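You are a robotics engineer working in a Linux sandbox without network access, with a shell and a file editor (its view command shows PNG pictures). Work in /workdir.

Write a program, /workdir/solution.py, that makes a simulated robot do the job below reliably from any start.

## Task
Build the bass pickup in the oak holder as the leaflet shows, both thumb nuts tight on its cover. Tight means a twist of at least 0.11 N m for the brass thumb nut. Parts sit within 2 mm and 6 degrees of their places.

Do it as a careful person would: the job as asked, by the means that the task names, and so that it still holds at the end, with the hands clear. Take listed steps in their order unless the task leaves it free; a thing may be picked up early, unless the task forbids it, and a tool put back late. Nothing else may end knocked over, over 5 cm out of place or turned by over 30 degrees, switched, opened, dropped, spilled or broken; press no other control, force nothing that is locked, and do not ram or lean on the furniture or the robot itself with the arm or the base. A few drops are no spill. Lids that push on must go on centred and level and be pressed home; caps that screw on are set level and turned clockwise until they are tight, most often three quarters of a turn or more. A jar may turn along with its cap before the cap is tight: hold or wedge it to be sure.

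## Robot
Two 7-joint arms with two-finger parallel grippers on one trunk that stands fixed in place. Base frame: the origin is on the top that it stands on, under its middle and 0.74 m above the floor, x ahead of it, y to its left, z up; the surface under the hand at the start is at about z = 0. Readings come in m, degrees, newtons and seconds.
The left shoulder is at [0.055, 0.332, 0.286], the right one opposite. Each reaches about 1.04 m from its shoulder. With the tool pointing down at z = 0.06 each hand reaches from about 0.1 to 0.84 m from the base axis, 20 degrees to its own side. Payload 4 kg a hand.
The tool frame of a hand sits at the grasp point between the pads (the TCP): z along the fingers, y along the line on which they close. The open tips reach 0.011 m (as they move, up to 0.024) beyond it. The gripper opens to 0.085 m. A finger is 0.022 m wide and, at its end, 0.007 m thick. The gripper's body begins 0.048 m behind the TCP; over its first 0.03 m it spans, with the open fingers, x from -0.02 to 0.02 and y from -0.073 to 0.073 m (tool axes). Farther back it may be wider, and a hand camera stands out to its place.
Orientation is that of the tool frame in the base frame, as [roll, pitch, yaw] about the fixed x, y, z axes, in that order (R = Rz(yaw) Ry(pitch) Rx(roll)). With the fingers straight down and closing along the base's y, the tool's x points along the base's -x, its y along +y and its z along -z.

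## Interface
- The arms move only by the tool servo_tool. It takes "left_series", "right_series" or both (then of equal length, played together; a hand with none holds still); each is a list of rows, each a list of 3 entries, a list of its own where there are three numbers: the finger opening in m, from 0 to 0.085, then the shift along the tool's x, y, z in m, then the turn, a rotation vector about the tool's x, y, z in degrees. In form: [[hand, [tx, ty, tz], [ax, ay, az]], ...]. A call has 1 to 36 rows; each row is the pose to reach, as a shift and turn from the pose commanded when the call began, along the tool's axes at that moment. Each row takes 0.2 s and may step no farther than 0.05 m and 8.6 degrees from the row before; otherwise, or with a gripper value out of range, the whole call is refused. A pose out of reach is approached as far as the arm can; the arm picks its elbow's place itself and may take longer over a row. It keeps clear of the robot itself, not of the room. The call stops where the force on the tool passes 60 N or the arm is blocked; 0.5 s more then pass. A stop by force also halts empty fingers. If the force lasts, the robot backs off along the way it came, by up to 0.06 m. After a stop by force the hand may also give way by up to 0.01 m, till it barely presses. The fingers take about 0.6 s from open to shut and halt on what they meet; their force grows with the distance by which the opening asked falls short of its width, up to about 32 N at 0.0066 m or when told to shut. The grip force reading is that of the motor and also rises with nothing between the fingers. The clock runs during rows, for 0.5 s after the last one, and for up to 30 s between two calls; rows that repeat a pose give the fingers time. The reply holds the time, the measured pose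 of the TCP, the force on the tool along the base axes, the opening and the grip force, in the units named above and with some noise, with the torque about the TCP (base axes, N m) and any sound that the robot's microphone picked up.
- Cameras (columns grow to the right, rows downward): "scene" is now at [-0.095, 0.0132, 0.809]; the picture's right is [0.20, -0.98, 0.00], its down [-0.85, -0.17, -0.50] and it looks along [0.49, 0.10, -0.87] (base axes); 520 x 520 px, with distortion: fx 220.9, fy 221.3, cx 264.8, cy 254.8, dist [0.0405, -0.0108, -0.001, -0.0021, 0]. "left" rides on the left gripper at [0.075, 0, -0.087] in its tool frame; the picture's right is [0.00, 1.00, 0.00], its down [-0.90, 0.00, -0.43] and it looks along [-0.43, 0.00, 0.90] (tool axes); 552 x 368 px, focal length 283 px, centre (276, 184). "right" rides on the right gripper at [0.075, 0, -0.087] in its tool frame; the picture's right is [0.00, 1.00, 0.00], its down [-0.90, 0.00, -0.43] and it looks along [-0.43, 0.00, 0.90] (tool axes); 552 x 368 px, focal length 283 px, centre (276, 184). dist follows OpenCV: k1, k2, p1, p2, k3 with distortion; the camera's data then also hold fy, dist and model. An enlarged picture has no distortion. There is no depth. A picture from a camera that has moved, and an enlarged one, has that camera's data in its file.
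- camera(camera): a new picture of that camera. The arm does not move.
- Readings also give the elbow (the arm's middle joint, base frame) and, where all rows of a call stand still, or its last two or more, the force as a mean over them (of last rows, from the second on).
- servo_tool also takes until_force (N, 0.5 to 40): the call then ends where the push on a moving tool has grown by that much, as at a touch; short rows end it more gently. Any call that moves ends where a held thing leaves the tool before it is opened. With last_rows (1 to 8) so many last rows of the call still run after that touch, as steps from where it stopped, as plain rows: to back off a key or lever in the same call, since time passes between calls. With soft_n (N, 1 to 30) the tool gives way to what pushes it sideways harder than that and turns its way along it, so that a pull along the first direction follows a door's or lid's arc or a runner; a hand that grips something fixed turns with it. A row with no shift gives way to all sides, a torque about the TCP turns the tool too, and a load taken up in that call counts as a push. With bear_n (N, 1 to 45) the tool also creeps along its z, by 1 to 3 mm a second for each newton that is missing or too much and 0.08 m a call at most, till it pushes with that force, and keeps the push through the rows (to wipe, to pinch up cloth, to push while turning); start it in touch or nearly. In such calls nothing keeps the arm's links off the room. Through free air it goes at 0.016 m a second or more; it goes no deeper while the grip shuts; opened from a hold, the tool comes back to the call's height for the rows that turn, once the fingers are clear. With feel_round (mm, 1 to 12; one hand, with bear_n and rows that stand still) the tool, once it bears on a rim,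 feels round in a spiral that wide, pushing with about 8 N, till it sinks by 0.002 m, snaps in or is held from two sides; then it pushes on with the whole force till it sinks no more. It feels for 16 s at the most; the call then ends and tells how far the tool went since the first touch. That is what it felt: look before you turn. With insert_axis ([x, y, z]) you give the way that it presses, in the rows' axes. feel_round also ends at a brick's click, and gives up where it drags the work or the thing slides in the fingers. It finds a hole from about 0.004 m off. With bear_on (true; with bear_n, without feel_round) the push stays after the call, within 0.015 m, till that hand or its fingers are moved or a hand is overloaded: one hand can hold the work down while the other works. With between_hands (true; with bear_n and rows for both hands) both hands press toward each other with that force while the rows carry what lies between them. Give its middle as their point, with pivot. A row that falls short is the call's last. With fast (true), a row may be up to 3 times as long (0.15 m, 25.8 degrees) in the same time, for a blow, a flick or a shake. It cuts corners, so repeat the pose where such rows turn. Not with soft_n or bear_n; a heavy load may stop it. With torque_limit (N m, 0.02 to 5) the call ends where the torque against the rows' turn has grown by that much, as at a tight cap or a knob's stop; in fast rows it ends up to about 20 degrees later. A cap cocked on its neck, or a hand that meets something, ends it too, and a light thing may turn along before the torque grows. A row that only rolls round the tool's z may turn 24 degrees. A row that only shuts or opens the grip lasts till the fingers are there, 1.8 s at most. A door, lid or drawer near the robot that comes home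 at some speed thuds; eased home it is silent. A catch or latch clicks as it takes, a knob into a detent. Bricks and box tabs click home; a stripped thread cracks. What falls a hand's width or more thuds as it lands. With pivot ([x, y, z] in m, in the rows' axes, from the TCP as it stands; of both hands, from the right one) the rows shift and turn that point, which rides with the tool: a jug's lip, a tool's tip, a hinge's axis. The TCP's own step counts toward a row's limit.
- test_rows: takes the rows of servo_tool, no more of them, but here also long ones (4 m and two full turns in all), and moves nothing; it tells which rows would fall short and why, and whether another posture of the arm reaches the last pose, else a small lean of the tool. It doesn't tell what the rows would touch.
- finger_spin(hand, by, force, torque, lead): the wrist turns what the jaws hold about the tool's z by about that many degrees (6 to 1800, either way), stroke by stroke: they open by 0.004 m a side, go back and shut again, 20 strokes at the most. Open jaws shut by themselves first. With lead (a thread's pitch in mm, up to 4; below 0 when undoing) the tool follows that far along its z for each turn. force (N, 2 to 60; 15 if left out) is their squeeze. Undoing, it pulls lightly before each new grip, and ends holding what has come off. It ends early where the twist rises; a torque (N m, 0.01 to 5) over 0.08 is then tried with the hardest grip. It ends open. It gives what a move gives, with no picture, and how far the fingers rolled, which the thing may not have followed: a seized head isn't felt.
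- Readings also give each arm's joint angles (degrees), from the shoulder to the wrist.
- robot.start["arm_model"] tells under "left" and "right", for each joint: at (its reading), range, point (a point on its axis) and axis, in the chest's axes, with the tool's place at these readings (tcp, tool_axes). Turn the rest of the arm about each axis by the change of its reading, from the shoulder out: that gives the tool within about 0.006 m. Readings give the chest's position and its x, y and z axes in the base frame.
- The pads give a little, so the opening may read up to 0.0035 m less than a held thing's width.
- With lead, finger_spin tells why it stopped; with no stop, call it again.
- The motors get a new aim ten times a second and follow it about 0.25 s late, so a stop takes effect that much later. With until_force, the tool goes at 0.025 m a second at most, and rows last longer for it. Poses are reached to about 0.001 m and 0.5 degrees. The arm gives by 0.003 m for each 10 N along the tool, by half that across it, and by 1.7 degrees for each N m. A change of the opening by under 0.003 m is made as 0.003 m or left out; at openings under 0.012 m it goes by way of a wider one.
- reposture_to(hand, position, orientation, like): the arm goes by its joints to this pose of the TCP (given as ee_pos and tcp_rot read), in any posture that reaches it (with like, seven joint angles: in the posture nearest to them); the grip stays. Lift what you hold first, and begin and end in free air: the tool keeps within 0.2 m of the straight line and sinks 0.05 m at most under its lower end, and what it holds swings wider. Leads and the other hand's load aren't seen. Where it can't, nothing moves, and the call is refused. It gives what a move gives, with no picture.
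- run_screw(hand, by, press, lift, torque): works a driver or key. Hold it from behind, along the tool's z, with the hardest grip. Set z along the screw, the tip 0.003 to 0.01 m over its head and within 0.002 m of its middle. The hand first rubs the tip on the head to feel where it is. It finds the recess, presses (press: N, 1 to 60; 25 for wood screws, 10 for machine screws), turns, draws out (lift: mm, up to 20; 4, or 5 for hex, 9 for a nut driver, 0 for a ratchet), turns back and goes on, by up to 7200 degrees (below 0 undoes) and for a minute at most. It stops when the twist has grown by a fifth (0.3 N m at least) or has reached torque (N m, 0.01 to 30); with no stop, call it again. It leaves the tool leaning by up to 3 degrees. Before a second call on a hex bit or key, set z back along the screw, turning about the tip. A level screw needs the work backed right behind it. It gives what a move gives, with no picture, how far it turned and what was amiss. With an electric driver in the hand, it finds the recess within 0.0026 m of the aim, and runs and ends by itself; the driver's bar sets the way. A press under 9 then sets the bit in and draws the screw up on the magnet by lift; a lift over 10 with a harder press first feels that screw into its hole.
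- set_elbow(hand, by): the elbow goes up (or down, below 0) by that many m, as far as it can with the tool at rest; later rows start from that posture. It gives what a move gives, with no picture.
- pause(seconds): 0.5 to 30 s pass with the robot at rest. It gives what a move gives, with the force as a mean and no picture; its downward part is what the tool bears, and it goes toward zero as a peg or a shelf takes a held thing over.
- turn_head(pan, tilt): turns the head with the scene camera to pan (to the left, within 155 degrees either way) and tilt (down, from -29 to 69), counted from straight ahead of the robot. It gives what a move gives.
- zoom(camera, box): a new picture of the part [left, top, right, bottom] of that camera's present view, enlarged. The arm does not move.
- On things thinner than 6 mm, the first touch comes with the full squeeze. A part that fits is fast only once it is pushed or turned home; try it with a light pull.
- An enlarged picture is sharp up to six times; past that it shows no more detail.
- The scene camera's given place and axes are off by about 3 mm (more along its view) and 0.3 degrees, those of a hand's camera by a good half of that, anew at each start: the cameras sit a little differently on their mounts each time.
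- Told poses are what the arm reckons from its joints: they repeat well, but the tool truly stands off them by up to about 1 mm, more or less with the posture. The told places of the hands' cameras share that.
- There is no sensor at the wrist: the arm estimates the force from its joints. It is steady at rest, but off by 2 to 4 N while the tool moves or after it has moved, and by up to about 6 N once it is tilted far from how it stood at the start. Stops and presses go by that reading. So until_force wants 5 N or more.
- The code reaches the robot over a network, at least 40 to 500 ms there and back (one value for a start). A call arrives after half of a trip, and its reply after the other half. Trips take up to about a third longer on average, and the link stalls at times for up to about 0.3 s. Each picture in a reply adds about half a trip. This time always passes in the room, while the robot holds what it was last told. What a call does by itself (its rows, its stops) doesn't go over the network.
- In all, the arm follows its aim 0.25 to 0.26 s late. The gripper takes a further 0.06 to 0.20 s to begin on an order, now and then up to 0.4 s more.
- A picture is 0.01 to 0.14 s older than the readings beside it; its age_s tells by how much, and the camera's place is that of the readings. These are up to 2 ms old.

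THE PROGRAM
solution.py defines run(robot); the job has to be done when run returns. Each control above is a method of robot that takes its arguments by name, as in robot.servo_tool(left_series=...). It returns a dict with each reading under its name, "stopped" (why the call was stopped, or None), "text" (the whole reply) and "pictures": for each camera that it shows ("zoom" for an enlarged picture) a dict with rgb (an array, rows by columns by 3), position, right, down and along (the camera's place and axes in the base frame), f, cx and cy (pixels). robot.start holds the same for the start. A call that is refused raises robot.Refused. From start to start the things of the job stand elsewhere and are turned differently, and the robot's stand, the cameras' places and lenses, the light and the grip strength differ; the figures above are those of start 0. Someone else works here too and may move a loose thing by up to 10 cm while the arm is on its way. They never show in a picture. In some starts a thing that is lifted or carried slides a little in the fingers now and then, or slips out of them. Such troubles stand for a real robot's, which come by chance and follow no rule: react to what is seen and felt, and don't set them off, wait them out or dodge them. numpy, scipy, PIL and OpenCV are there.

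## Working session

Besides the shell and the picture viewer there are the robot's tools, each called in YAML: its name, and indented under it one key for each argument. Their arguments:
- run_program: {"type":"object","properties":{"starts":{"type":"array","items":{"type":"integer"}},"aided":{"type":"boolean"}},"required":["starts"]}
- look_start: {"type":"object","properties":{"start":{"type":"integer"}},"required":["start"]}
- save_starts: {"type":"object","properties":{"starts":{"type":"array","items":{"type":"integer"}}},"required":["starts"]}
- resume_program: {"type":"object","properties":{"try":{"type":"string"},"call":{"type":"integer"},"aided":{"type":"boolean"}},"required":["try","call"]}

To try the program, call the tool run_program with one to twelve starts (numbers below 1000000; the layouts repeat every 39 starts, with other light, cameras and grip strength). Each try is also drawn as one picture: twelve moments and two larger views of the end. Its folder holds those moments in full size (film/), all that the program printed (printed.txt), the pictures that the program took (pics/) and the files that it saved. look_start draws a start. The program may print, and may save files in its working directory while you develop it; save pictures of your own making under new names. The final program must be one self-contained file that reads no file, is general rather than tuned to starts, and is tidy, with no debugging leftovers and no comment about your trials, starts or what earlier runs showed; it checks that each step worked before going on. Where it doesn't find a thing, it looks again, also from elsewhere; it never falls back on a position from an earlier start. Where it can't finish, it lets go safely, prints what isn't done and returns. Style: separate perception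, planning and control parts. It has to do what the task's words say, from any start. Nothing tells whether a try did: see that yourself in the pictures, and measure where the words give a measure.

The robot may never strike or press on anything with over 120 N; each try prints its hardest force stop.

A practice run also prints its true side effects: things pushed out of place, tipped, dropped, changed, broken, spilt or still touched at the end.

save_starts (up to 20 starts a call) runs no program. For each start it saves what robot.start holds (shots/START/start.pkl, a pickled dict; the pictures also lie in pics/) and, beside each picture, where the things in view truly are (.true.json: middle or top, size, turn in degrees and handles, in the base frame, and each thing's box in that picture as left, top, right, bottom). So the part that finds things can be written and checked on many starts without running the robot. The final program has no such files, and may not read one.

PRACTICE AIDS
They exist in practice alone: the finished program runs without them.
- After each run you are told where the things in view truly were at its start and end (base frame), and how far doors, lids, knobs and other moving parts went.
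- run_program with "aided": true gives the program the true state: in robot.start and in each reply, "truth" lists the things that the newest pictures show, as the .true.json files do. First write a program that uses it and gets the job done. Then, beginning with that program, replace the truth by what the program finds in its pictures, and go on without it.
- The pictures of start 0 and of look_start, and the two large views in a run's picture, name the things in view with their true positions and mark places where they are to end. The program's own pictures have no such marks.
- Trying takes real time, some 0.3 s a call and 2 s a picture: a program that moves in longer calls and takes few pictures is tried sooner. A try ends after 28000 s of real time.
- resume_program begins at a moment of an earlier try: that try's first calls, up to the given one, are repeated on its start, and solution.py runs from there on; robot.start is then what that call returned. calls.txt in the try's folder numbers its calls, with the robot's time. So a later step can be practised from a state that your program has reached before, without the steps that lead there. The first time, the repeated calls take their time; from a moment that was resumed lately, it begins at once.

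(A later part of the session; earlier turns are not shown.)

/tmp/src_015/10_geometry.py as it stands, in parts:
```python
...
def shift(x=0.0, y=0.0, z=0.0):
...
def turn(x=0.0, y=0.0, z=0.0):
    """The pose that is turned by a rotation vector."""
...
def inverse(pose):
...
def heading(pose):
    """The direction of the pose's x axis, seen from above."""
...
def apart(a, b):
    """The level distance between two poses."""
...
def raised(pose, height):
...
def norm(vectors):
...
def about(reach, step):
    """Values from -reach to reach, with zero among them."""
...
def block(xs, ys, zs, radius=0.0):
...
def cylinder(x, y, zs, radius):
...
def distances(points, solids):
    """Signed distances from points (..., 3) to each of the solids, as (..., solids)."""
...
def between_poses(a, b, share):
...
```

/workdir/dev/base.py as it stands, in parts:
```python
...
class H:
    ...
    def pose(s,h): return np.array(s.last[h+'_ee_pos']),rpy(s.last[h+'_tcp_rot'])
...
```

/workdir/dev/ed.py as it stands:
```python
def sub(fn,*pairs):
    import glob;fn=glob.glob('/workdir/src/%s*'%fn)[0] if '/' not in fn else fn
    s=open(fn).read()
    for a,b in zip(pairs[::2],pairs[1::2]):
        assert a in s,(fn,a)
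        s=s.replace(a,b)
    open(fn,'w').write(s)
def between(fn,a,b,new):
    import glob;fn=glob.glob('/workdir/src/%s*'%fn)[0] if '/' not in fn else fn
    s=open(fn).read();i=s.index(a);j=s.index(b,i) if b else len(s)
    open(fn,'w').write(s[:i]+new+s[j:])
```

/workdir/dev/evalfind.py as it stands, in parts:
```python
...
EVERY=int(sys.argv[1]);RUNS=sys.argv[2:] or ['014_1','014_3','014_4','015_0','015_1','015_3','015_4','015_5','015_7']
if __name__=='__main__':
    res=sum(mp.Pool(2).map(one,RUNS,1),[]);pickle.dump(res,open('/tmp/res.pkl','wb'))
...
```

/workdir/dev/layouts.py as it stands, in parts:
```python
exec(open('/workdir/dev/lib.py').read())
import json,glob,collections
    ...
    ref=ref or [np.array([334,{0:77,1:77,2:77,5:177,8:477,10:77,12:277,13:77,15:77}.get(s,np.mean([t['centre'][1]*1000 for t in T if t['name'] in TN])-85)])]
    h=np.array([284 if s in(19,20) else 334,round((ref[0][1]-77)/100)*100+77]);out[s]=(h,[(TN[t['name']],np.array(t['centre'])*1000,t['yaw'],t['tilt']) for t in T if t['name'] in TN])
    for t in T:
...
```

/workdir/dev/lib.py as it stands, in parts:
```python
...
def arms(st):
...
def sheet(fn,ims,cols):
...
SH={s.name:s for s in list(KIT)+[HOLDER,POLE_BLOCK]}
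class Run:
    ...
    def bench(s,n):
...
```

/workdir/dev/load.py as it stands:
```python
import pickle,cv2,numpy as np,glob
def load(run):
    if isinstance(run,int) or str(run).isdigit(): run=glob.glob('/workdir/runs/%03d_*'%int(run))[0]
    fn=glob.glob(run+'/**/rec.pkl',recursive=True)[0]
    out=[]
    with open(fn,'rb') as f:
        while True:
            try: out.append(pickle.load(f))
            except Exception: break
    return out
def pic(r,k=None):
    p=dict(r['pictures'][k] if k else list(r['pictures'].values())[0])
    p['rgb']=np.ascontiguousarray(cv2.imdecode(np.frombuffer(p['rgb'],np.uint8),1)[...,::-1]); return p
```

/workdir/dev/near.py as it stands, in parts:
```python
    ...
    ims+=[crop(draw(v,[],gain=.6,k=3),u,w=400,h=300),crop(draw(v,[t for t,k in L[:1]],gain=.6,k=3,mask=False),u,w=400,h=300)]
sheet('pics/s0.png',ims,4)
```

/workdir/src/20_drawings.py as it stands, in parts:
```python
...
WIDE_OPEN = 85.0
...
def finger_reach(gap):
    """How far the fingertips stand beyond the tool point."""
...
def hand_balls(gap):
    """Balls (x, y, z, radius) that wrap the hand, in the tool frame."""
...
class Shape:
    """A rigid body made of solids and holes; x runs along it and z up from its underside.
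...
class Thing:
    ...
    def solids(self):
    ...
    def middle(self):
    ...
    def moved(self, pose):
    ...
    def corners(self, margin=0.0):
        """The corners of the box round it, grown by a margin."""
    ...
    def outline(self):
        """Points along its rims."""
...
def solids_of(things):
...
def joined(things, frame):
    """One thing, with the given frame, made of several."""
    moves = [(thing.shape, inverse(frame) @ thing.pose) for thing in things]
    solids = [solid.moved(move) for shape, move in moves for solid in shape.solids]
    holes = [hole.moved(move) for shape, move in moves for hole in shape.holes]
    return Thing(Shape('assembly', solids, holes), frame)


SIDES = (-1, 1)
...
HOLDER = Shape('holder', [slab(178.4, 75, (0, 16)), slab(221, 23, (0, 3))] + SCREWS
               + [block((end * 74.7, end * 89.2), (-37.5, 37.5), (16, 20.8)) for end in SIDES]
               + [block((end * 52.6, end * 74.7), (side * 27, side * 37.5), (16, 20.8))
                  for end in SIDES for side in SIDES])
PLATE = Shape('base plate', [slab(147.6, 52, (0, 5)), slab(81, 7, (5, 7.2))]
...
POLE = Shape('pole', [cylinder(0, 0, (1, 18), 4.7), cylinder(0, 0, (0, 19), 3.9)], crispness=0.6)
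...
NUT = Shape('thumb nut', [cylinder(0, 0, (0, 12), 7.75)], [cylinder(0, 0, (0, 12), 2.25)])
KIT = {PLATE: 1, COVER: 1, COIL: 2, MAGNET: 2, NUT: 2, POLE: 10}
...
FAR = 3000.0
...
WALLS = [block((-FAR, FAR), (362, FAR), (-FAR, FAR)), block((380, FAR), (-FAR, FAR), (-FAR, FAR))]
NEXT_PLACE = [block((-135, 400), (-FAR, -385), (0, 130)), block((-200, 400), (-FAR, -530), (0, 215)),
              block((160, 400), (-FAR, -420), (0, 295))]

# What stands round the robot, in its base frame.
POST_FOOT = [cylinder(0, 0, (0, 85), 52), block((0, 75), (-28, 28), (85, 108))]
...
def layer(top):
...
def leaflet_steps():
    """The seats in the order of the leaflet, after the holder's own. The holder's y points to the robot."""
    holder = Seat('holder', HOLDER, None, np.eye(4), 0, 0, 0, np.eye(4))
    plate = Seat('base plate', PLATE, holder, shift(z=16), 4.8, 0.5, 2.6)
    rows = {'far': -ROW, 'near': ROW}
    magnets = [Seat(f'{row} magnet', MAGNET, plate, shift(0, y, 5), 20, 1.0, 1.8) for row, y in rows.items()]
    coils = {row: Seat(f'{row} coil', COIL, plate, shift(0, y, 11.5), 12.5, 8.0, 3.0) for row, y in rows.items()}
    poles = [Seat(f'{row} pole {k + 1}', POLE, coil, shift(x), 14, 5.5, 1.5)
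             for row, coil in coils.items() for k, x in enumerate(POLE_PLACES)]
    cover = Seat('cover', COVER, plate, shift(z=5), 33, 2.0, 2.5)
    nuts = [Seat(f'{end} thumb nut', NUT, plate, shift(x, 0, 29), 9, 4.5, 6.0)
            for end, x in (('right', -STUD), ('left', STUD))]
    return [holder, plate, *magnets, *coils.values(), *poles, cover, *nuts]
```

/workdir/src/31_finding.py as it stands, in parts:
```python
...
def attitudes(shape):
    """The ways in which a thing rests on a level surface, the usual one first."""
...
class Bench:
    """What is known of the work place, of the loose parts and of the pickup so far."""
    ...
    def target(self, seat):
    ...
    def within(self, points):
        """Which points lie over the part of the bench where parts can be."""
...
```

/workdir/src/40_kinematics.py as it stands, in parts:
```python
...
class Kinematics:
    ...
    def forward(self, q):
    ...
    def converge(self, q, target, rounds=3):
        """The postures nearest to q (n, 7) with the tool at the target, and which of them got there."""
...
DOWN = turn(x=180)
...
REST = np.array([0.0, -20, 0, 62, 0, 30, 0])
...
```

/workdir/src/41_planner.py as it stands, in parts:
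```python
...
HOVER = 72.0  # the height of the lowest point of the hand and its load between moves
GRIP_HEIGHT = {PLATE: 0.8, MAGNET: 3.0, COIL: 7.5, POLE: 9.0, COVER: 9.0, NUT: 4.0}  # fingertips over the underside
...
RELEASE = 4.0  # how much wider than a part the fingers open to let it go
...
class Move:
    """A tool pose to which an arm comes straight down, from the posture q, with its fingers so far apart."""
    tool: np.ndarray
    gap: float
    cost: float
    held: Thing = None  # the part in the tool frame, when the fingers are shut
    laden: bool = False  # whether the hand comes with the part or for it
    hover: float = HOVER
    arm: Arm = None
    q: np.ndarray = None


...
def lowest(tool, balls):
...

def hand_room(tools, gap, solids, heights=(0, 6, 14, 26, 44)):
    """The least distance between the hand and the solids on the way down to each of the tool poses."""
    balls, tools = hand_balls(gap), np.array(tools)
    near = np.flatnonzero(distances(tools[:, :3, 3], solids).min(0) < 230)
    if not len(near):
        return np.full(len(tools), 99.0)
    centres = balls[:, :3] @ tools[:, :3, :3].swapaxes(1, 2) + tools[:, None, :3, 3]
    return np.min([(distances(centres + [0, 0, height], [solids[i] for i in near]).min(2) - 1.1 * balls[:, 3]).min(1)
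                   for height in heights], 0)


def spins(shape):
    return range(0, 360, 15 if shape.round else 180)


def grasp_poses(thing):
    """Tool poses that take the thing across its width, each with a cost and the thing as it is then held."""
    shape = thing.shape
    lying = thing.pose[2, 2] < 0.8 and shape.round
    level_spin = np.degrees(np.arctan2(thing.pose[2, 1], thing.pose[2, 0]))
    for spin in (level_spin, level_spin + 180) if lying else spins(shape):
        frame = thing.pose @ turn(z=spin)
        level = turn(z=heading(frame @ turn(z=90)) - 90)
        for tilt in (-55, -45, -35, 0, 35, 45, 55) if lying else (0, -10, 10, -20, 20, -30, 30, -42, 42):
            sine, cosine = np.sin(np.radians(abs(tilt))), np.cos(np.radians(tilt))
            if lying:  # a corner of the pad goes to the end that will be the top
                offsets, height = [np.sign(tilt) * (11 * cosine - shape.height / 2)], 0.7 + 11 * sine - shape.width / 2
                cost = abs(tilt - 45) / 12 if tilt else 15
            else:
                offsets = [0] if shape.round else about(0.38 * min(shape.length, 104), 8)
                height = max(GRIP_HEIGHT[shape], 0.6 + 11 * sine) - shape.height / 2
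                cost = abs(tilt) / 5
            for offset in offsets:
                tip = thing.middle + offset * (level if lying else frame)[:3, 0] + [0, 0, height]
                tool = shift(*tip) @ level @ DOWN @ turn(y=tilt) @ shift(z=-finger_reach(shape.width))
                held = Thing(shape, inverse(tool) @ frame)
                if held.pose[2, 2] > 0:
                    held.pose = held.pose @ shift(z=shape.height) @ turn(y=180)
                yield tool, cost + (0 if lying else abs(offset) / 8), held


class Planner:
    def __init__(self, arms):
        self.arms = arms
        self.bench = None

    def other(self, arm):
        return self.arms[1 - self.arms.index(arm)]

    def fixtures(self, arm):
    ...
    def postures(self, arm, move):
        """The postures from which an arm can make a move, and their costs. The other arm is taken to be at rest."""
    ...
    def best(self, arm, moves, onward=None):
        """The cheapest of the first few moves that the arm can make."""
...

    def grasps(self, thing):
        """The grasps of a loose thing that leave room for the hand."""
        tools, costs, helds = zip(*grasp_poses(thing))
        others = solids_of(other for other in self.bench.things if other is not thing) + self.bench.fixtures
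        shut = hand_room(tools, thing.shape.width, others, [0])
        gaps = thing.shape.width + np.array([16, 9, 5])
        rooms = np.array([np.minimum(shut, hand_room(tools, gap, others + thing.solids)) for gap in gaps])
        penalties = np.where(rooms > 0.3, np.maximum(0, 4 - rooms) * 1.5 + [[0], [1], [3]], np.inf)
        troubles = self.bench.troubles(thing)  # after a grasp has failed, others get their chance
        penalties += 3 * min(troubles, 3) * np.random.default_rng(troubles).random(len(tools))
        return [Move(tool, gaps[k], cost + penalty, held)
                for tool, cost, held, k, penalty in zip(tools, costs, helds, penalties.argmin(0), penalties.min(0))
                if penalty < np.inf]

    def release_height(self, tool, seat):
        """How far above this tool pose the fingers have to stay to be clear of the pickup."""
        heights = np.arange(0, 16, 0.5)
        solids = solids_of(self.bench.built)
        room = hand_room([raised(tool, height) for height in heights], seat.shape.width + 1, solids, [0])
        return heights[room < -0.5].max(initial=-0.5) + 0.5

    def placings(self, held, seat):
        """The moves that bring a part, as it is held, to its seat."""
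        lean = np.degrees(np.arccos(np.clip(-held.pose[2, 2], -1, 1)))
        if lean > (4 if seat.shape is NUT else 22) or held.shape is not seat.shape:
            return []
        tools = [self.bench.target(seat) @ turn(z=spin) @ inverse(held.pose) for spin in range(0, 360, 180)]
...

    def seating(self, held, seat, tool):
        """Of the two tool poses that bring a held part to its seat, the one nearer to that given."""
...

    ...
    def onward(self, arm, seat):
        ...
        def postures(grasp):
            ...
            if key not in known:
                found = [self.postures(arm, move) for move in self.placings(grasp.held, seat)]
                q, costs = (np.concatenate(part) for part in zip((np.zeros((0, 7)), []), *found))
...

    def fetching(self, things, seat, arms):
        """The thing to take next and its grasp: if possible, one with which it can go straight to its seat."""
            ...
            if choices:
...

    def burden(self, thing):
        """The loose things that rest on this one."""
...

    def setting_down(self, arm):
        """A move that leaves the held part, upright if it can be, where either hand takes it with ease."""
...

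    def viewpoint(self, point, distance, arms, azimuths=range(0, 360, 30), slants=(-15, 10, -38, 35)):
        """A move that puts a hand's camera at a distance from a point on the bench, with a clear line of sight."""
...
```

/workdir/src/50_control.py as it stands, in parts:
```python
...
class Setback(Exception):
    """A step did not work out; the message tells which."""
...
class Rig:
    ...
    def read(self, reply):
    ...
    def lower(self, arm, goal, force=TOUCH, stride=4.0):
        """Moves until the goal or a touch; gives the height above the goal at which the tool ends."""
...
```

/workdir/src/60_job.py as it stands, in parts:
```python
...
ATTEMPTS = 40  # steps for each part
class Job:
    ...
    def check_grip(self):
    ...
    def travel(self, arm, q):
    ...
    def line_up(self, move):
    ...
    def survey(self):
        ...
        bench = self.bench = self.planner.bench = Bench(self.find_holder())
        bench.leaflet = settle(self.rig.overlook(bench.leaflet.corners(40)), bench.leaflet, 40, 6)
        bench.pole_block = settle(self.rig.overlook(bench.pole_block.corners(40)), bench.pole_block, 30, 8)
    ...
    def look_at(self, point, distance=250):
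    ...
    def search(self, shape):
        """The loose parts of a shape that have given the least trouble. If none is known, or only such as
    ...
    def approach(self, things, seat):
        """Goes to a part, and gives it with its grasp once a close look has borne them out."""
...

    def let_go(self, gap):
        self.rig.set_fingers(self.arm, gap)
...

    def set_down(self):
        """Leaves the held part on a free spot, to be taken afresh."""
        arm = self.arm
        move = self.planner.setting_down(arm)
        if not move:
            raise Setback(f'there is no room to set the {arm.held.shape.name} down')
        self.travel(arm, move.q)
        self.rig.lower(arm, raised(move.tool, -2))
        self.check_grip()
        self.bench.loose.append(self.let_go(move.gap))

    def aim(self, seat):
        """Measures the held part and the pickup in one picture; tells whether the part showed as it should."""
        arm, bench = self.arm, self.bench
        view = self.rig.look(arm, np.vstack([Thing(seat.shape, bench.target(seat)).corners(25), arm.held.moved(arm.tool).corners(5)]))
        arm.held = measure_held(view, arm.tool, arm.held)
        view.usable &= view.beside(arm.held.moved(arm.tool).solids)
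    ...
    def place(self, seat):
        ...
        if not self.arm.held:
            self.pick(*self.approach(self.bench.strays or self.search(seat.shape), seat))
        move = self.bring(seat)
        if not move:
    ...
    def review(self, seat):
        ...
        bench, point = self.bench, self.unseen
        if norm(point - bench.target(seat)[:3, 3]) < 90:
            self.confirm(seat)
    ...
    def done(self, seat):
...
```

```bash
cd /workdir; export OMP_NUM_THREADS=1 OPENBLAS_NUM_THREADS=1; python3 - <<'E'
exec(open('/workdir/dev/ed.py').read())
sub('/workdir/dev/layouts.py',"5:177,","5:77,","round((ref[0][1]-77)/100)*100+77]);","round((ref[0][1]-77)/50)*50+77 if s in(19,20) else round((ref[0][1]-77)/100)*100+77]);")
between('20',"NEXT_PLACE = [","# What stands round",'''NEXT_PLACE = [block((-125, 400), (-FAR, -386), (0, 32)), block((-118, -12), (-FAR, -403), (0, 120)),
              block((-200, 400), (-FAR, -530), (0, 215)), block((160, 400), (-FAR, -420), (0, 295))]

''')
sub('20',"(end * 74.7, end * 89.2), (-37.5, 37.5), (16, 20.8)) for end in SIDES]\n               + [block((end * 52.6, end * 74.7), (side * 27, side * 37.5), (16, 20.8))\n                  for end in SIDES for side in SIDES])",
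"(end * 74.7, end * 89.2), (-37.5, 37.5), (16, 20.8)) for end in SIDES]\n               + [block((end * 52.6, end * 74.7), (side * 27, side * 37.5), (16, 20.8))\n                  for end in SIDES for side in SIDES], crispness=0.6)",
"Shape('assembly', solids, holes)","Shape('assembly', solids, holes, 0.7)","14, 5.5, 1.5)","14, 9.0, 1.5)")
sub('60',"bench.leaflet.corners(40)), bench.leaflet, 40, 6)","bench.leaflet.corners(60)), bench.leaflet, 72, 6)")
E
python3 dev/layouts.py >/dev/null
cat > dev/kin.py <<'E'
# kinematic dry run of the job on true layouts
exec(open('/workdir/dev/lib.py').read())
import multiprocessing as mp,os
LAY=pickle.load(open('/workdir/dev/layouts.pkl','rb'));ST=Run('017_8').calls[0][2];V=int(os.environ.get('V',0))
class FakeView:
    usable=np.ones((2,2),'u1')
    def beside(s,x): return s.usable
class FakeRig(Rig):
    def __init__(s):
        A=arms(ST);s.arms=[A['right'],A['left']];s.travel=0
        for a in s.arms: s.put(a,REST)
    def put(s,a,q): a.q=np.array(q,float);a.tool=a.aim=a.kinematics.forward(a.q)
    def hop(s,a,q): s.travel+=abs(q-a.q).max()/20;s.put(a,q)
    def move(s,a,goal,stride=15,wait=0,**o):
        q=a.q[None];start=a.aim
        for sh in np.linspace(0,1,6)[1:]: q,ok=a.kinematics.converge(q,between_poses(start,goal,sh))
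        s.put(a,q[0]);a.gap=a.asked_gap or s.width;return False
    def spin(s,a,*k): a.gap=a.asked_gap=23;return True
    def look(s,a,p): return FakeView()
Bench.observe=lambda s,v:None;Bench.register=lambda s,v,reach=3:True;Bench.remeasure=lambda s,v,seat:None
Bench.inspect=lambda s,v,seat:(Thing(seat.shape,s.target(seat)),s.inside is seat)
measure_held=lambda v,t,h:h
class FakeJob(Job):
    def pick(s,thing,move):
        s.rig.width=thing.shape.width;s.note('pick',thing.shape.name,thing.middle.round(),move.arm.name,'tilt %.0f c%.1f'%(np.degrees(np.arccos(-move.tool[2,2])),move.cost));return Job.pick(s,thing,move)
    def insert(s,seat,move):
        r=Job.insert(s,seat,move);s.bench.inside=seat if r else None;return r
    def set_down(s): Job.set_down(s);s.downs.append((s.bench.loose[-1].shape.name[-4:],s.last));s.note('  down',s.bench.loose[-1].middle.round())
    def note(s,*a):
        if a[0]=='pick': s.last=a[2][:2].astype(int).tolist()
        if V: print(*a)
    def attempt(s,seat):
        try: Job.attempt(s,seat)
        except Setback as e: s.note('!!',e);s.sb.append(str(e));raise
def lying(c,yaw): return shift(c[0],c[1])@turn(z=yaw)@attitudes(POLE)[1]
def one(k):
    global Rig,ATTEMPTS
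    random.seed(k);h,P=LAY[k%39];Rig0=Rig;Rig=lambda r:FakeRig();J=FakeJob(None);Rig=Rig0;J.downs=[];J.sb=[];ATTEMPTS=14
    B=J.bench=J.planner.bench=Bench(Thing(HOLDER,shift(*h)@turn(z=90)));B.doubt*=0;B.inside=None
    B.loose=[Thing(SH[n],lying(c,y) if t>45 else shift(c[0],c[1],max(0,round(c[2]-SH[n].height/2-.5)))@turn(z=y)) for n,c,y,t in P] if k<39 else []
    rng=np.random.default_rng(k)
    for shape,n in KIT.items():
        while sum(t.shape is shape for t in B.loose)<n:
            c=rng.choice(B.cells[B.within(B.cells)&(norm(B.cells-[*h,0])<(200 if k<39 else 370))&(B.cells[:,0]>20)])+rng.uniform(-10,10,3);y=rng.uniform(0,360)
            t=Thing(shape,lying(c,y) if shape is POLE and k>=39 and rng.random()<.2 else shift(*c[:2])@turn(z=y))
            if distances(t.outline(),solids_of(B.things)+B.fixtures+[cylinder(55,s*332,(0,300),55) for s in SIDES]+B.leaflet.solids).min()>6 and distances(np.vstack([o.outline() for o in B.things]),t.solids).min()>6: B.loose.append(t)
    t0=time.process_time();fails=[]
    for seat in B.seats[1:]:
        for _ in range(ATTEMPTS):
            try: J.attempt(seat)
            except Setback: pass
            if J.done(seat): break
        else:
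            t=J.arm.held.moved(J.arm.tool) if J.arm.held else max((t for t in B.loose if t.shape is seat.shape),key=B.troubles);J.arm.held=None
            fails.append((seat.name,t.middle.round().astype(int).tolist(),round(heading(t.pose)%180),round(t.lean),J.sb[-1][-22:] if J.sb else ''));seat.pose=seat.host.pose@seat.place;J.tight.add(seat);J.unseen=None
            if t in B.loose: B.loose.remove(t)
    print(k,int(h[1]),'cpu %.0f move %.0f sb %d downs %d'%(time.process_time()-t0,J.rig.travel,len(J.sb),len(J.downs)),getattr(J,'drags',''),J.downs[:int(os.environ.get('D',0))] or '','FAIL %s'%fails if fails else '',flush=True)
if __name__=='__main__':
    ks=sum((list(range(*map(int,a.split(':')))) if ':' in a else [int(a)] for a in sys.argv[1:]),[])
    mp.Pool(2).map(one,ks,1) if len(ks)>1 else one(ks[0])
E
timeout 570 python3 dev/kin.py 0:16
```

```text
1 77 cpu 32 move 141 sb 0 downs 14   FAIL [('left thumb nut', [174, 297, 4], 120, 0, '')]
0 77 cpu 33 move 246 sb 28 downs 0   FAIL [('near coil', [541, 365, 7], 107, 0, ' coil cannot be got at'), ('near pole 5', [229, -16, 77], 88, 90, 'm to set the pole down')]
3 177 cpu 16 move 124 sb 0 downs 0   
2 77 cpu 17 move 142 sb 0 downs 1   
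5 77 cpu 22 move 123 sb 0 downs 1   
4 477 cpu 23 move 109 sb 0 downs 2   
7 277 cpu 21 move 191 sb 0 downs 2   
8 477 cpu 17 move 104 sb 0 downs 0   
6 177 cpu 40 move 347 sb 28 downs 0   FAIL [('near coil', [99, 468, 7], 26, 0, ' coil cannot be got at'), ('near pole 5', [300, 274, 9], 113, 0, ' pole cannot be got at')]
9 77 cpu 15 move 146 sb 0 downs 0   
10 77 cpu 18 move 104 sb 0 downs 0   
11 277 cpu 22 move 154 sb 0 downs 0   
13 77 cpu 15 move 144 sb 0 downs 0   
14 77 cpu 15 move 110 sb 0 downs 0   
12 277 cpu 53 move 259 sb 14 downs 1   FAIL [('near coil', [61, 478, 7], 95, 0, ' coil cannot be got at')]
15 77 cpu 26 move 120 sb 0 downs 14   FAIL [('left thumb nut', [174, 297, 4], 120, 0, '')]
```

```bash
cd /workdir; export OMP_NUM_THREADS=1 OPENBLAS_NUM_THREADS=1; V=1 python3 dev/kin.py 0 | uniq | tail -8;  V=1 python3 dev/kin.py 2 | uniq | grep -B1 -A1 down; V=1 python3 dev/kin.py 7 | uniq | grep -B1 -A1 down;
```

```text
pick pole [353. 367.   9.] left tilt 0 c4.9
pick pole [173. 380.   9.] right tilt 20 c12.9
pick pole [229. -16.   5.] right tilt 35 c0.8
!! there is no room to set the pole down
pick cover [ 402. -153.   12.] right tilt 0 c1.1
pick thumb nut [449.   8.   6.] right tilt 0 c0.7
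pick thumb nut [499. -29.   6.] right tilt 0 c1.6
0 77 cpu 32 move 246 sb 28 downs 0   FAIL [('near coil', [541, 365, 7], 107, 0, ' coil cannot be got at'), ('near pole 5', [229, -16, 77], 88, 90, 'm to set the pole down')]
pick pole [451. 142.   5.] right tilt 45 c0.5
  down [394. 197.   7.]
pick pole [394. 197.   7.] right tilt 0 c0.9
--
pick thumb nut [210. 128.   6.] right tilt 0 c0.7
2 77 cpu 18 move 142 sb 0 downs 1   
pick pole [ 23. 459.  10.] left tilt 30 c10.6
  down [334. 477.   7.]
pick pole [334. 477.   7.] left tilt 0 c5.2
--
pick thumb nut [ 58. 161.   6.] right tilt 0 c0.1
  down [194.  77.   4.]
pick thumb nut [194.  77.   4.] left tilt 0 c5.6
7 277 cpu 25 move 191 sb 0 downs 2   
```

```bash
cd /workdir; export OMP_NUM_THREADS=1 OPENBLAS_NUM_THREADS=1; python3 - <<'E'
exec(open('/workdir/dev/ed.py').read())
between('41','def spins','class Planner','''def grasp_pose(thing, frame, tip, tilt, skew=0.0):
    """The tool pose that has the fingertips at a point, and the thing as it is held once the pads have squared it up.
    The frame is a pose of the thing whose y axis runs from pad to pad."""
    shape = thing.shape
    square = shift(*tip) @ turn(z=heading(frame @ turn(z=90)) - 90) @ DOWN
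    to_tool = turn(y=tilt) @ shift(z=-finger_reach(shape.width))
    held = inverse(square @ to_tool) @ frame
    if held[2, 2] > 0:
        held = held @ shift(z=shape.height) @ turn(y=180)
    return square @ turn(z=skew) @ to_tool, Thing(shape, held)


def lying_grasps(thing):
    """Grasps of a round thing on its side. A corner of the pad goes to the end that will be its top;
    with the steep tilts, the hand can then stand the thing up without its camera touching the bench."""
    shape = thing.shape
    level_spin = np.degrees(np.arctan2(thing.pose[2, 1], thing.pose[2, 0]))
    for spin, (tilt, cost) in itertools.product((0, 180), ((52, 0), (-38, 1), (0, 12), (25, 14), (-25, 14))):
        frame = thing.pose @ turn(z=level_spin + spin)
        along = np.sign(tilt) * (11 * np.cos(np.radians(tilt)) - shape.height / 2) * np.cross(frame[:3, 1], (0, 0, 1))
        tip = thing.middle + along + [0, 0, 0.7 + 11 * np.sin(np.radians(abs(tilt))) - shape.width / 2]
        yield cost, shape.width, *grasp_pose(thing, frame, tip, tilt)


def standing_grasps(thing, awkward):
    """Grasps of a thing on its underside. The awkward ones take a round thing with the edges of the pads,
    and a long one with the pads at an angle to its sides."""
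    shape = thing.shape
    if shape.round:
        ways = itertools.product(range(0, 360, 15), (-6, 6) if awkward else [0], [0])
    else:
        ways = itertools.product((0, 180), about(0.38 * min(shape.length, 104), 13 if awkward else 8),
                                 (-40, -20, 20, 40) if awkward else [0])
    for (spin, offset, skew), tilt in itertools.product(ways, (0, -10, 10, -20, 20, -30, 30, -42, 42)):
        frame = thing.pose @ turn(z=spin)
        height = max(GRIP_HEIGHT[shape], 0.6 + 11 * np.sin(np.radians(abs(tilt)))) - shape.height / 2
        tip = thing.middle + offset * frame[:3, 0] + [0, 0, height]
        span = shape.width / np.cos(np.radians(skew)) + 22 * np.tan(np.radians(abs(skew)))
        yield abs(tilt) / 5 + abs(offset) / 8 + abs(skew) / 5, span, *grasp_pose(thing, frame, tip, tilt, skew)


''')
between('41','def hand_room','def grasp_pose','''def hand_room(tools, gaps, solids, heights=(0, 6, 14, 26, 44)):
    """The least distance between the hand and the solids on the way down to each of the tool poses."""
    tools, gaps = np.array(tools), np.broadcast_to(gaps, len(tools))
    near = [solids[i] for i in np.flatnonzero(distances(tools[:, :3, 3], solids).min(0) < 230)]
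    room = np.full(len(tools), 99.0)
    for gap in np.unique(gaps) if near else ():
        balls, chosen = hand_balls(gap), tools[gaps == gap]
        centres = balls[:, :3] @ chosen[:, :3, :3].swapaxes(1, 2) + chosen[:, None, :3, 3]
        room[gaps == gap] = np.min([(distances(centres + [0, 0, height], near).min(2) - 1.1 * balls[:, 3]).min(1)
                                    for height in heights], 0)
    return room


''')
between('41','    def grasps','    def release_height','''    def grasps(self, thing, awkward=False):
        """The grasps of a loose thing that leave room for the hand."""
        lying = thing.shape.round and thing.lean > 37
        costs, spans, tools, helds = zip(*(lying_grasps(thing) if lying else standing_grasps(thing, awkward)))
        others = solids_of(other for other in self.bench.things if other is not thing) + self.bench.fixtures
        shut = hand_room(tools, thing.shape.width, others, [0])
        gaps = np.minimum(np.add.outer([16, 9, 5], spans), WIDE_OPEN)
        rooms = np.array([np.minimum(shut, hand_room(tools, gap, others + thing.solids)) for gap in gaps])
        penalties = np.where(rooms > 0.3, np.maximum(0, 4 - rooms) * 1.5 + [[0], [1], [3]], np.inf)
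        troubles = self.bench.troubles(thing)  # after a grasp has failed, others get their chance
        penalties += 3 * min(troubles, 3) * np.random.default_rng(troubles).random(len(tools))
        return [Move(tools[i], gaps[k, i], costs[i] + penalties[k, i], helds[i])
                for i, k in enumerate(penalties.argmin(0)) if penalties[k, i] < np.inf]

''')
between('41','    def placings','    def seating','''    def placings(self, held, seat, spare=0.0):
        """The moves that bring a part, as it is held, to its seat. With spare, they allow for its sliding a little."""
        lean = np.degrees(np.arccos(np.clip(-held.pose[2, 2], -1, 1)))
        if held.shape is not seat.shape or lean > 24 or seat.shape is NUT and (lean > 5 or abs(held.middle[0]) > 2.5):
            return []
        tools = [self.bench.target(seat) @ turn(z=spin) @ inverse(held.pose) for spin in (0, 180)]
        others = solids_of(self.bench.loose + [self.bench.pole_block])
        return [Move(tool, seat.shape.width + RELEASE, lean / 4, held, True) for tool in tools
                if self.release_height(tool, seat) <= seat.drop * (1 - spare)
                and hand_room([tool], seat.shape.width + RELEASE, others)[0] > 0]

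''')
sub('41',"self.placings(grasp.held, seat)]","self.placings(grasp.held, seat, spare=0.15)]")
between('41','    def fetching','    def burden','''    def choose(self, things, arms, seat=None, awkward=False):
        """The best grasp of any of the things, and that thing; with a seat, one that takes it straight there."""
        grasps = [(thing, self.grasps(thing, awkward)) for thing in things if not self.burden(thing)
                  and (not seat or thing.shape is seat.shape and not thing.askew)]
        grasps.sort(key=lambda pair: (min((move.cost for move in pair[1]), default=0) // 2, apart(pair[0].pose, self.bench.frame)))
        choices = []
        for change, arm in enumerate(arms):
            onward = seat and self.onward(arm, seat)
            for thing, moves in grasps:
                move = self.best(arm, moves, onward)
                if move and move.cost < 6:
                    return thing, move
                choices += [(move.cost + 3 * change, thing, move)] if move else []
        return min(choices, key=lambda choice: choice[0])[1:] if choices else None

    def fetching(self, things, seat, arms):
        """The thing to take next and its grasp: if possible, one with which it can go straight to its seat."""
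        return self.choose(things, arms, seat) or self.choose(things, arms) or self.choose(things, arms, awkward=True) or (None, None)

''')
between('41','    def setting_down','    def viewpoint','''    def free_spots(self, arm):
        """Spots on the bench that have room for the held part, well apart, the handiest first."""
        bench, reach = self.bench, arm.held.shape.length / 2
        spots = bench.cells[bench.doubt < 0.3] * [1, 1, 0]
        room = distances(spots + [0, 0, 2], solids_of(bench.things)).min(1) - reach
        open_air = distances(spots + [0, 0, 50], bench.fixtures).min(1)
        spans = np.array([norm(spots[:, :2] - a.kinematics.shoulder[:2]) for a in self.arms])
        builders = [[265 < norm(bench.frame[:2, 3] - a.kinematics.shoulder[:2]) < 650] for a in self.arms]
        handy = (builders & (spans > 280) & (spans < 660)).any(0) & (spans > 200).all(0)
        costs = (norm(spots - arm.tool[:3, 3]) / 150 + np.maximum(0, 40 - room) / 5 + np.maximum(0, 130 - open_air) / 12
                 + 20 * ~handy + np.maximum(0, abs(spans[self.arms.index(arm)] - 480) - 170) / 25)
        costs[(room < 4) | (open_air < reach + 15)] = np.inf
        while np.isfinite(costs).any():
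            spot = spots[costs.argmin()]
            yield spot
            costs[norm(spots - spot) < 45] = np.inf

    def leaving(self, arm, rest):
        """A move that leaves the held part at rest in this pose, turned about the vertical in any way."""
        held, gap = arm.held, arm.held.shape.width + 12
        tools = [rest[0] @ turn(z=spin) @ rest[1] @ inverse(held.pose) for spin in range(0, 360, 30)]
        tools = [raised(tool, max(0, 0.3 - lowest(tool, hand_balls(held.shape.width)))) for tool in tools if tool[2, 2] < -0.5]
        rooms = hand_room(tools, gap, solids_of(self.bench.things)) if tools else []
        return self.best(arm, [Move(tool, gap, 0, held, True) for tool, room in zip(tools, rooms) if room > 3])

    def setting_down(self, arm):
        """A move that leaves the held part, upright if it can be, where it is easily taken to its seat."""
        held, spare = arm.held, None
        seat = next((seat for seat in self.bench.seats if seat.pose is None), None)
        seat = seat if seat and seat.shape is held.shape else None
        rests = attitudes(held.shape)
        for attitude in rests + [rest @ turn(z=180) for rest in rests[1:]]:
            for spot in itertools.islice(self.free_spots(arm), 14):
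                move = self.leaving(arm, (shift(*spot), attitude))
                left = move and held.moved(move.tool)
                if move and self.choose([left], self.arms, None if left.lean > 37 else seat):
                    return move
                spare = spare or move
            if spare:
                return spare
        return None

''')
sub('41',"def leaving(self, arm, rest):\n        \"\"\"A move that leaves the held part at rest in this pose, turned about the vertical in any way.\"\"\"","def leaving(self, arm, spot, attitude):\n        \"\"\"A move that leaves the held part on a spot and in an attitude, turned about the vertical in any way.\"\"\"",
"rest[0] @ turn(z=spin) @ rest[1] @","shift(*spot) @ turn(z=spin) @ attitude @","self.leaving(arm, (shift(*spot), attitude))","self.leaving(arm, spot, attitude)")
between('60','    def set_down','    def aim','''    def set_down(self):
        """Leaves the held part on a free spot, to be taken afresh."""
        arm, bench = self.arm, self.bench
        move = self.planner.setting_down(arm)
        if not move:
            raise Setback(f'there is no room to set the {arm.held.shape.name} down')
        self.travel(arm, move.q)
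        height = self.rig.lower(arm, raised(move.tool, -2))
        self.check_grip()
        if height > 7:
            bench.doubt[norm(bench.cells - arm.held.moved(move.tool).middle) < 50] = 1
            raise Setback(f'the spot for the {arm.held.shape.name} is taken')
        thing = self.let_go(move.gap)
        bench.loose.append(thing.moved(shift(z=-thing.bottom)))

''')
E
timeout 570 python3 dev/kin.py 0 1 2 6 12 15 16:39 | grep -v "sb 0 downs [0-2]  *$"
```

```text
19 127 cpu 19 move 180 sb 14 downs 0   FAIL [('near pole 5', [265, 234, 5], 87, 90, ' pole cannot be got at')]
18 177 cpu 32 move 222 sb 14 downs 3   FAIL [('near pole 5', [275, 369, 10], 90, 0, ' pole cannot be got at')]
20 227 cpu 67 move 478 sb 14 downs 0   FAIL [('near coil', [47, 442, 7], 127, 0, ' coil cannot be got at')]
24 77 cpu 17 move 121 sb 27 downs 1   FAIL [('near pole 4', [263, 226, 10], 23, 0, ' of sight of the hands'), ('near pole 5', [336, 451, 10], 106, 0, ' of sight of the hands')]
27 577 cpu 79 move 94 sb 0 downs 15   FAIL [('base plate', [194, 277, 19], 60, 0, '')]
32 177 cpu 21 move 191 sb 14 downs 0   FAIL [('near coil', [356, 510, 7], 0, 0, ' coil cannot be got at')]
29 277 cpu 145 move 179 sb 14 downs 1   FAIL [('near pole 4', [160, 219, 10], 130, 0, ' way to its next place')]
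```

```bash
cd /workdir; export OMP_NUM_THREADS=1 OPENBLAS_NUM_THREADS=1; cat > dev/map.py <<'E'
exec(open('/workdir/dev/lib.py').read())
LAY=pickle.load(open('/workdir/dev/layouts.pkl','rb'));ims=[]
def lying(c,yaw): return shift(c[0],c[1])@turn(z=yaw)@attitudes(POLE)[1]
for k in map(int,sys.argv[1:]):
    h,P=LAY[k];B=Bench(Thing(HOLDER,shift(*h)@turn(z=90)));im=np.full((520,560,3),235,'u1')
    uv=lambda p:np.c_[280-(p[:,1]-h[1])*.66,440-p[:,0]*.66].clip(-2000,2000).astype('i4')
    T=[Thing(SH[n],lying(c,y) if t>45 else shift(c[0],c[1])@turn(z=y)) for n,c,y,t in P]
    for s in B.fixtures[:7]+POST_FOOT+solids_of(B.things): cv2.polylines(im,[cv2.convexHull(uv(s.corners()))],True,(120,120,120),1)
    for s in SIDES: cv2.circle(im,tuple(uv(np.array([[55,s*332]]))[0].tolist()),33,(0,0,255),1)
    for t in T:
        for s in t.solids[:2]: cv2.polylines(im,[cv2.convexHull(uv(s.corners()))],True,(200,0,0),1)
    cv2.putText(im,str(k),(5,20),0,.7,(0,0,0),2);ims.append(im)
sheet('pics/s0.png',ims,3)
E
python3 dev/map.py 19 20 27 29 32 0; V=1 timeout 200 python3 dev/kin.py 27 | head -8
```

```text
pick base plate [210. 285.  19.] right tilt 0 c1.0
  down [194. 277.  19.]
pick base plate [194. 277.  19.] right tilt 0 c3.7
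  down [194. 277.  19.]
pick base plate [194. 277.  19.] right tilt 0 c3.7
  down [194. 277.  19.]
pick base plate [194. 277.  19.] right tilt 0 c3.7
  down [194. 277.  19.]
```

View /workdir/pics/s0.png

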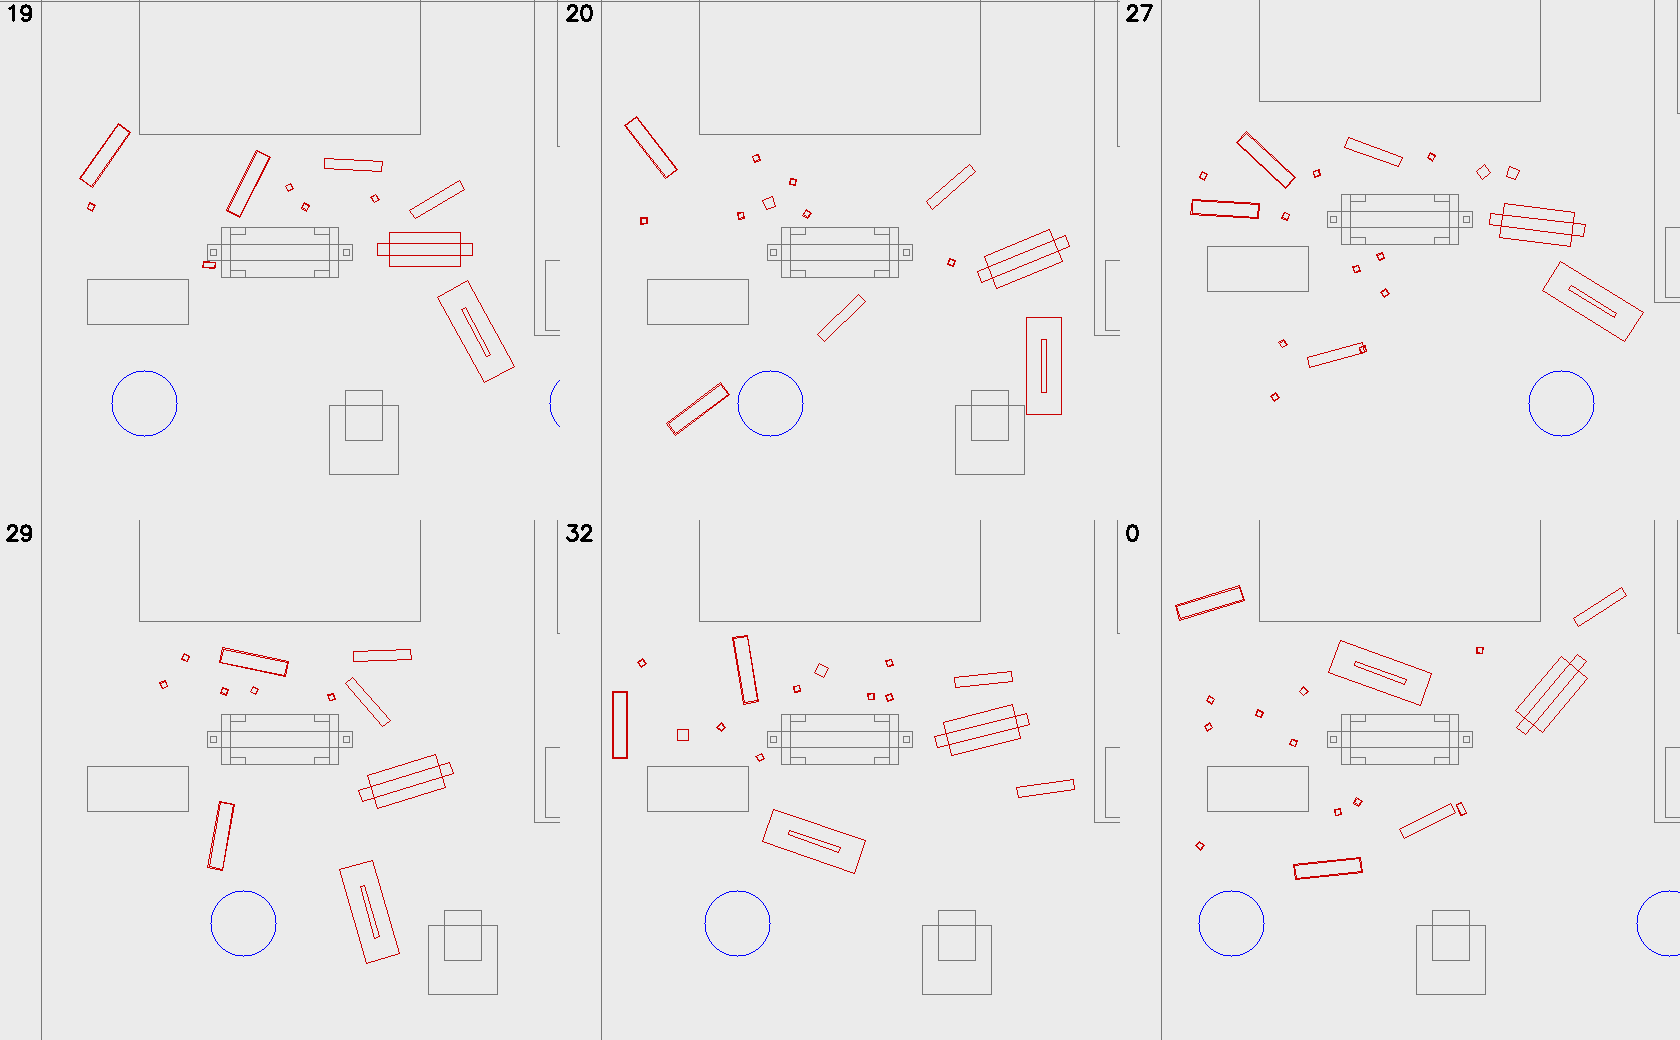

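```bash
cd /workdir; export OMP_NUM_THREADS=1 OPENBLAS_NUM_THREADS=1; python3 - <<'E'
exec(open('/workdir/dev/ed.py').read())
sub('41',"    hover: float = HOVER\n","    hover: float = HOVER\n    stroke: np.ndarray = None  # the shift by which the shut fingers then draw a part over the bench\n")
between('41','def lying_grasps','def standing_grasps','''def lying_grasps(thing, awkward):
    """Grasps of a round thing on its side. A corner of the pad goes to the end that will be its top;
    with the steep tilts, the hand can then stand the thing up without its camera touching the bench.
    The awkward ones only get it out of a tight place: the fingertips stay just under its middle."""
    shape = thing.shape
    level_spin = np.degrees(np.arctan2(thing.pose[2, 1], thing.pose[2, 0]))
    ways = [(0, offset, 0) for offset in about(8, 4)] if awkward else [(52, -1, 0), (-38, 1, 1), (25, 0, 12), (-25, 0, 12), (0, 0, 10)]
    for spin, (tilt, offset, cost) in itertools.product((0, 180), ways):
        frame = thing.pose @ turn(z=level_spin + spin)
        height = -1.5 if awkward else 0.7 + 11 * np.sin(np.radians(abs(tilt))) - shape.width / 2
        tip = thing.middle + offset * np.cross(frame[:3, 1], (0, 0, 1)) + [0, 0, height]
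        yield cost + abs(offset) / 4, shape.width, *grasp_pose(thing, frame, tip, tilt)


''')
sub('41',"(52, -1, 0), (-38, 1, 1)","(52, -2.7, 0), (-38, 0.8, 1)",
"zip(*(lying_grasps(thing) if lying else standing_grasps(thing, awkward)))","zip(*(lying_grasps if lying else standing_grasps)(thing, awkward))")
between('41','    def fetching','    def burden','''    def builders(self, arms):
        """The arms that reach the holder with ease."""
        return [arm for arm in arms if 265 < norm(self.bench.frame[:2, 3] - arm.kinematics.shoulder[:2]) < 650]

    def fetching(self, things, seat, arms):
        """The thing to go for next and the move: a grasp that takes it straight to its seat if there is one,
        else any grasp, else a stroke that draws it into the open."""
        builders = self.builders(arms)
        return (self.choose(things, arms, seat) or self.choose(things, builders)
                or self.choose(things, [arm for arm in arms if arm not in builders])
                or self.choose(things, arms, awkward=True) or self.dragging(things, arms) or (None, None))

    def strokes(self, thing):
        """Shifts that bring a thing into more open ground without running it into anything fixed, the best first."""
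        bench = self.bench
        feet = [cylinder(*arm.kinematics.shoulder[:2], (0, 300), 52) for arm in self.arms]
        fixed = solids_of(bench.built + [bench.pole_block]) + bench.fixtures + feet
        loose = solids_of(other for other in bench.loose if other is not thing) + [layer(-FAR / 2)]
        outline = thing.outline()

        def ease(stroke):
            path = outline + np.linspace(0, stroke, 7)[:, None]
            room = distances(path, fixed).min((1, 2))
            if room[1:].min() < min(room[0] - 1, 2) or not bench.within(thing.middle + stroke[None])[0]:
                return -np.inf
            middle = thing.middle + stroke + [0, 0, 50]
            return (min(distances(middle, bench.fixtures).min(), 120) + min(distances(middle, feet).min(), 220)
                    + 2 * min(room[-1], 25) + 3 * min(distances(path[1:], loose).min(), 5))

        strokes = [turn(z=angle)[:3, 0] * length for angle in range(0, 360, 20) for length in (35, 70)]
        eases = np.array([ease(stroke) for stroke in strokes])
        return [strokes[k] for k in np.argsort(-eases)[:6] if eases[k] > -np.inf]

    def dragging(self, things, arms):
        """A thing, and a move that sets an edge of the shut fingertips on its top and draws it into the open."""
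        for thing in things:
            shape = thing.shape
            top = max(solid.corners()[:, 2].max() for solid in thing.solids if min(solid.half[:2]) > 3)
            others = solids_of(other for other in self.bench.things if other is not thing) + self.bench.fixtures
            ways = list(itertools.product(about(0.3 * shape.length, 27), range(0, 360, 20), (0, 20, -20, 35, -35, 45)))
            tools = [shift(*(thing.middle + offset * thing.pose[:3, 0])[:2], top) @ turn(z=spin) @ DOWN @ turn(y=tilt)
                     @ shift(-11 * np.sign(tilt), 0, -finger_reach(0)) for offset, spin, tilt in ways]
            clear = (hand_room(tools, 0, others) > 0) & (hand_room(tools, 0, thing.solids, [2]) > 0)
            for stroke, arm in itertools.product(self.strokes(thing), arms):
                ends = [shift(*stroke) @ tool for tool in tools]
                moves = [Move(tool, 0, abs(offset) / 10 + abs(tilt) / 10, stroke=stroke)
                         for tool, (offset, _, tilt), free in zip(tools, ways, clear & (hand_room(ends, 0, others, [0]) > 0)) if free]
                move = self.best(arm, moves, lambda move: self.postures(arm, replace(move, tool=shift(*stroke) @ move.tool)))
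                if move:
                    return thing, move
        return None

''')
sub('41',"""        builders = [[265 < norm(bench.frame[:2, 3] - a.kinematics.shoulder[:2]) < 650] for a in self.arms]
""","""        builders = [[a in self.builders(self.arms)] for a in self.arms]
""",
"        costs[(room < 4) | (open_air < reach + 15)] = np.inf","        costs += 10 * (norm(spots[:, None] - np.reshape(bench.failures, (-1, 3))) < 60).sum(1)\n        costs[(room < 4) | (open_air < reach + 15)] = np.inf",
"            if spare:\n                return spare","            if spare:\n                self.bench.failures.append(held.moved(spare.tool).middle)\n                return spare",
"for thing in things if not self.burden(thing)\n","for thing in things if arms and not self.burden(thing)\n",
"        for thing in things:\n            shape = thing.shape\n            top","        for thing in itertools.filterfalse(self.burden, things):\n            shape = thing.shape\n            top")
sub('60',"    def let_go(self, gap):",'''    def drag(self, thing, move):
        """Draws a part over the bench with the shut fingertips on its top."""
        arm, rig = self.arm, self.rig
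        self.bench.failures.append(thing.middle)
        arm.asked_gap = 0.0
        self.line_up(move)
        self.unseen = thing.middle + move.stroke / 2
        if rig.lower(arm, raised(move.tool, -4), force=8, stride=3) < 7:
            rig.move(arm, shift(*move.stroke) @ arm.aim, stride=4, until_force=30)
            thing.pose = shift(*(arm.tool - move.tool)[:2, 3]) @ thing.pose

    def let_go(self, gap):''',
"""            self.pick(*self.approach(self.bench.strays or self.search(seat.shape), seat))
""","""            thing, move = self.approach(self.bench.strays or self.search(seat.shape), seat)
            if move.stroke is not None:
                return self.drag(thing, move)
            self.pick(thing, move)
""",
"        if norm(point - bench.target(seat)[:3, 3]) < 90:","        if norm(point - bench.target(seat)[:3, 3]) < 70:")
sub('/workdir/dev/kin.py',"    def insert(s,seat,move):","    def drag(s,thing,move):\n        s.note('drag',thing.shape.name,thing.middle.round(),move.stroke.round(),move.arm.name,'tilt %.0f c%.1f'%(np.degrees(np.arccos(-move.tool[2,2])),move.cost));s.drags=getattr(s,'drags',[])+[(thing.shape.name,thing.middle[:2].round().tolist())];s.rig.width=0;Job.drag(s,thing,move)\n    def look_at(s,*a): return FakeView()\n    def insert(s,seat,move):")
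E
(V=1 timeout 280 python3 dev/kin.py 19 | uniq | grep -E -A1 "drag|down|!!"; V=1 timeout 280 python3 dev/kin.py 20 | uniq | grep -E -A1 "drag|down|!!"; ) > /tmp/a & (for k in 27 32 29; do V=1 timeout 180 python3 dev/kin.py $k | uniq | grep -E -A1 "drag|down|!!"; done) > /tmp/b; wait; cat /tmp/a /tmp/b
```

```text
drag pole [265. 234.   5.] [-6. 34.  0.] left tilt 20 c7.5
drag pole [259. 268.   5.] [ 66. -24.   0.] left tilt 20 c4.9
pick pole [325. 245.   5.] left tilt 25 c12.2
  down [204.   7.   5.]
pick pole [204.   7.   5.] left tilt 38 c1.5
  down [204.   7.  10.]
pick pole [204.   7.  10.] right tilt 0 c1.0
--
19 127 cpu 18 move 137 sb 0 downs 2 [('pole', [265.0, 234.0]), ('pole', [259.0, 268.0])]  
!! the coil cannot be got at
pick pole [342. 277.  10.] left tilt 0 c5.0
--
20 227 cpu 69 move 171 sb 14 downs 0   FAIL [('near coil', [47, 442, 7], 127, 0, ' coil cannot be got at')]
  down [ 14. 637.  19.]
pick base plate [ 14. 637.  19.] left tilt 0 c2.6
--
  down [194. 657.  10.]
pick magnet [129. 674.   3.] left tilt 0 c0.7
--
27 577 cpu 19 move 104 sb 0 downs 2   
!! the coil cannot be got at
pick pole [399. 130.  10.] left tilt 0 c1.3
--
32 177 cpu 19 move 85 sb 14 downs 0   FAIL [('near coil', [356, 510, 7], 0, 0, ' coil cannot be got at')]
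!! the right arm has no way to its next place
pick pole [149. 232.  10.] right tilt 10 c8.0
--
  down [294. 117.   6.]
pick thumb nut [294. 117.   6.] left tilt 0 c4.2
29 277 cpu 148 move 177 sb 14 downs 1   FAIL [('near pole 4', [160, 219, 10], 130, 0, ' way to its next place')]
```

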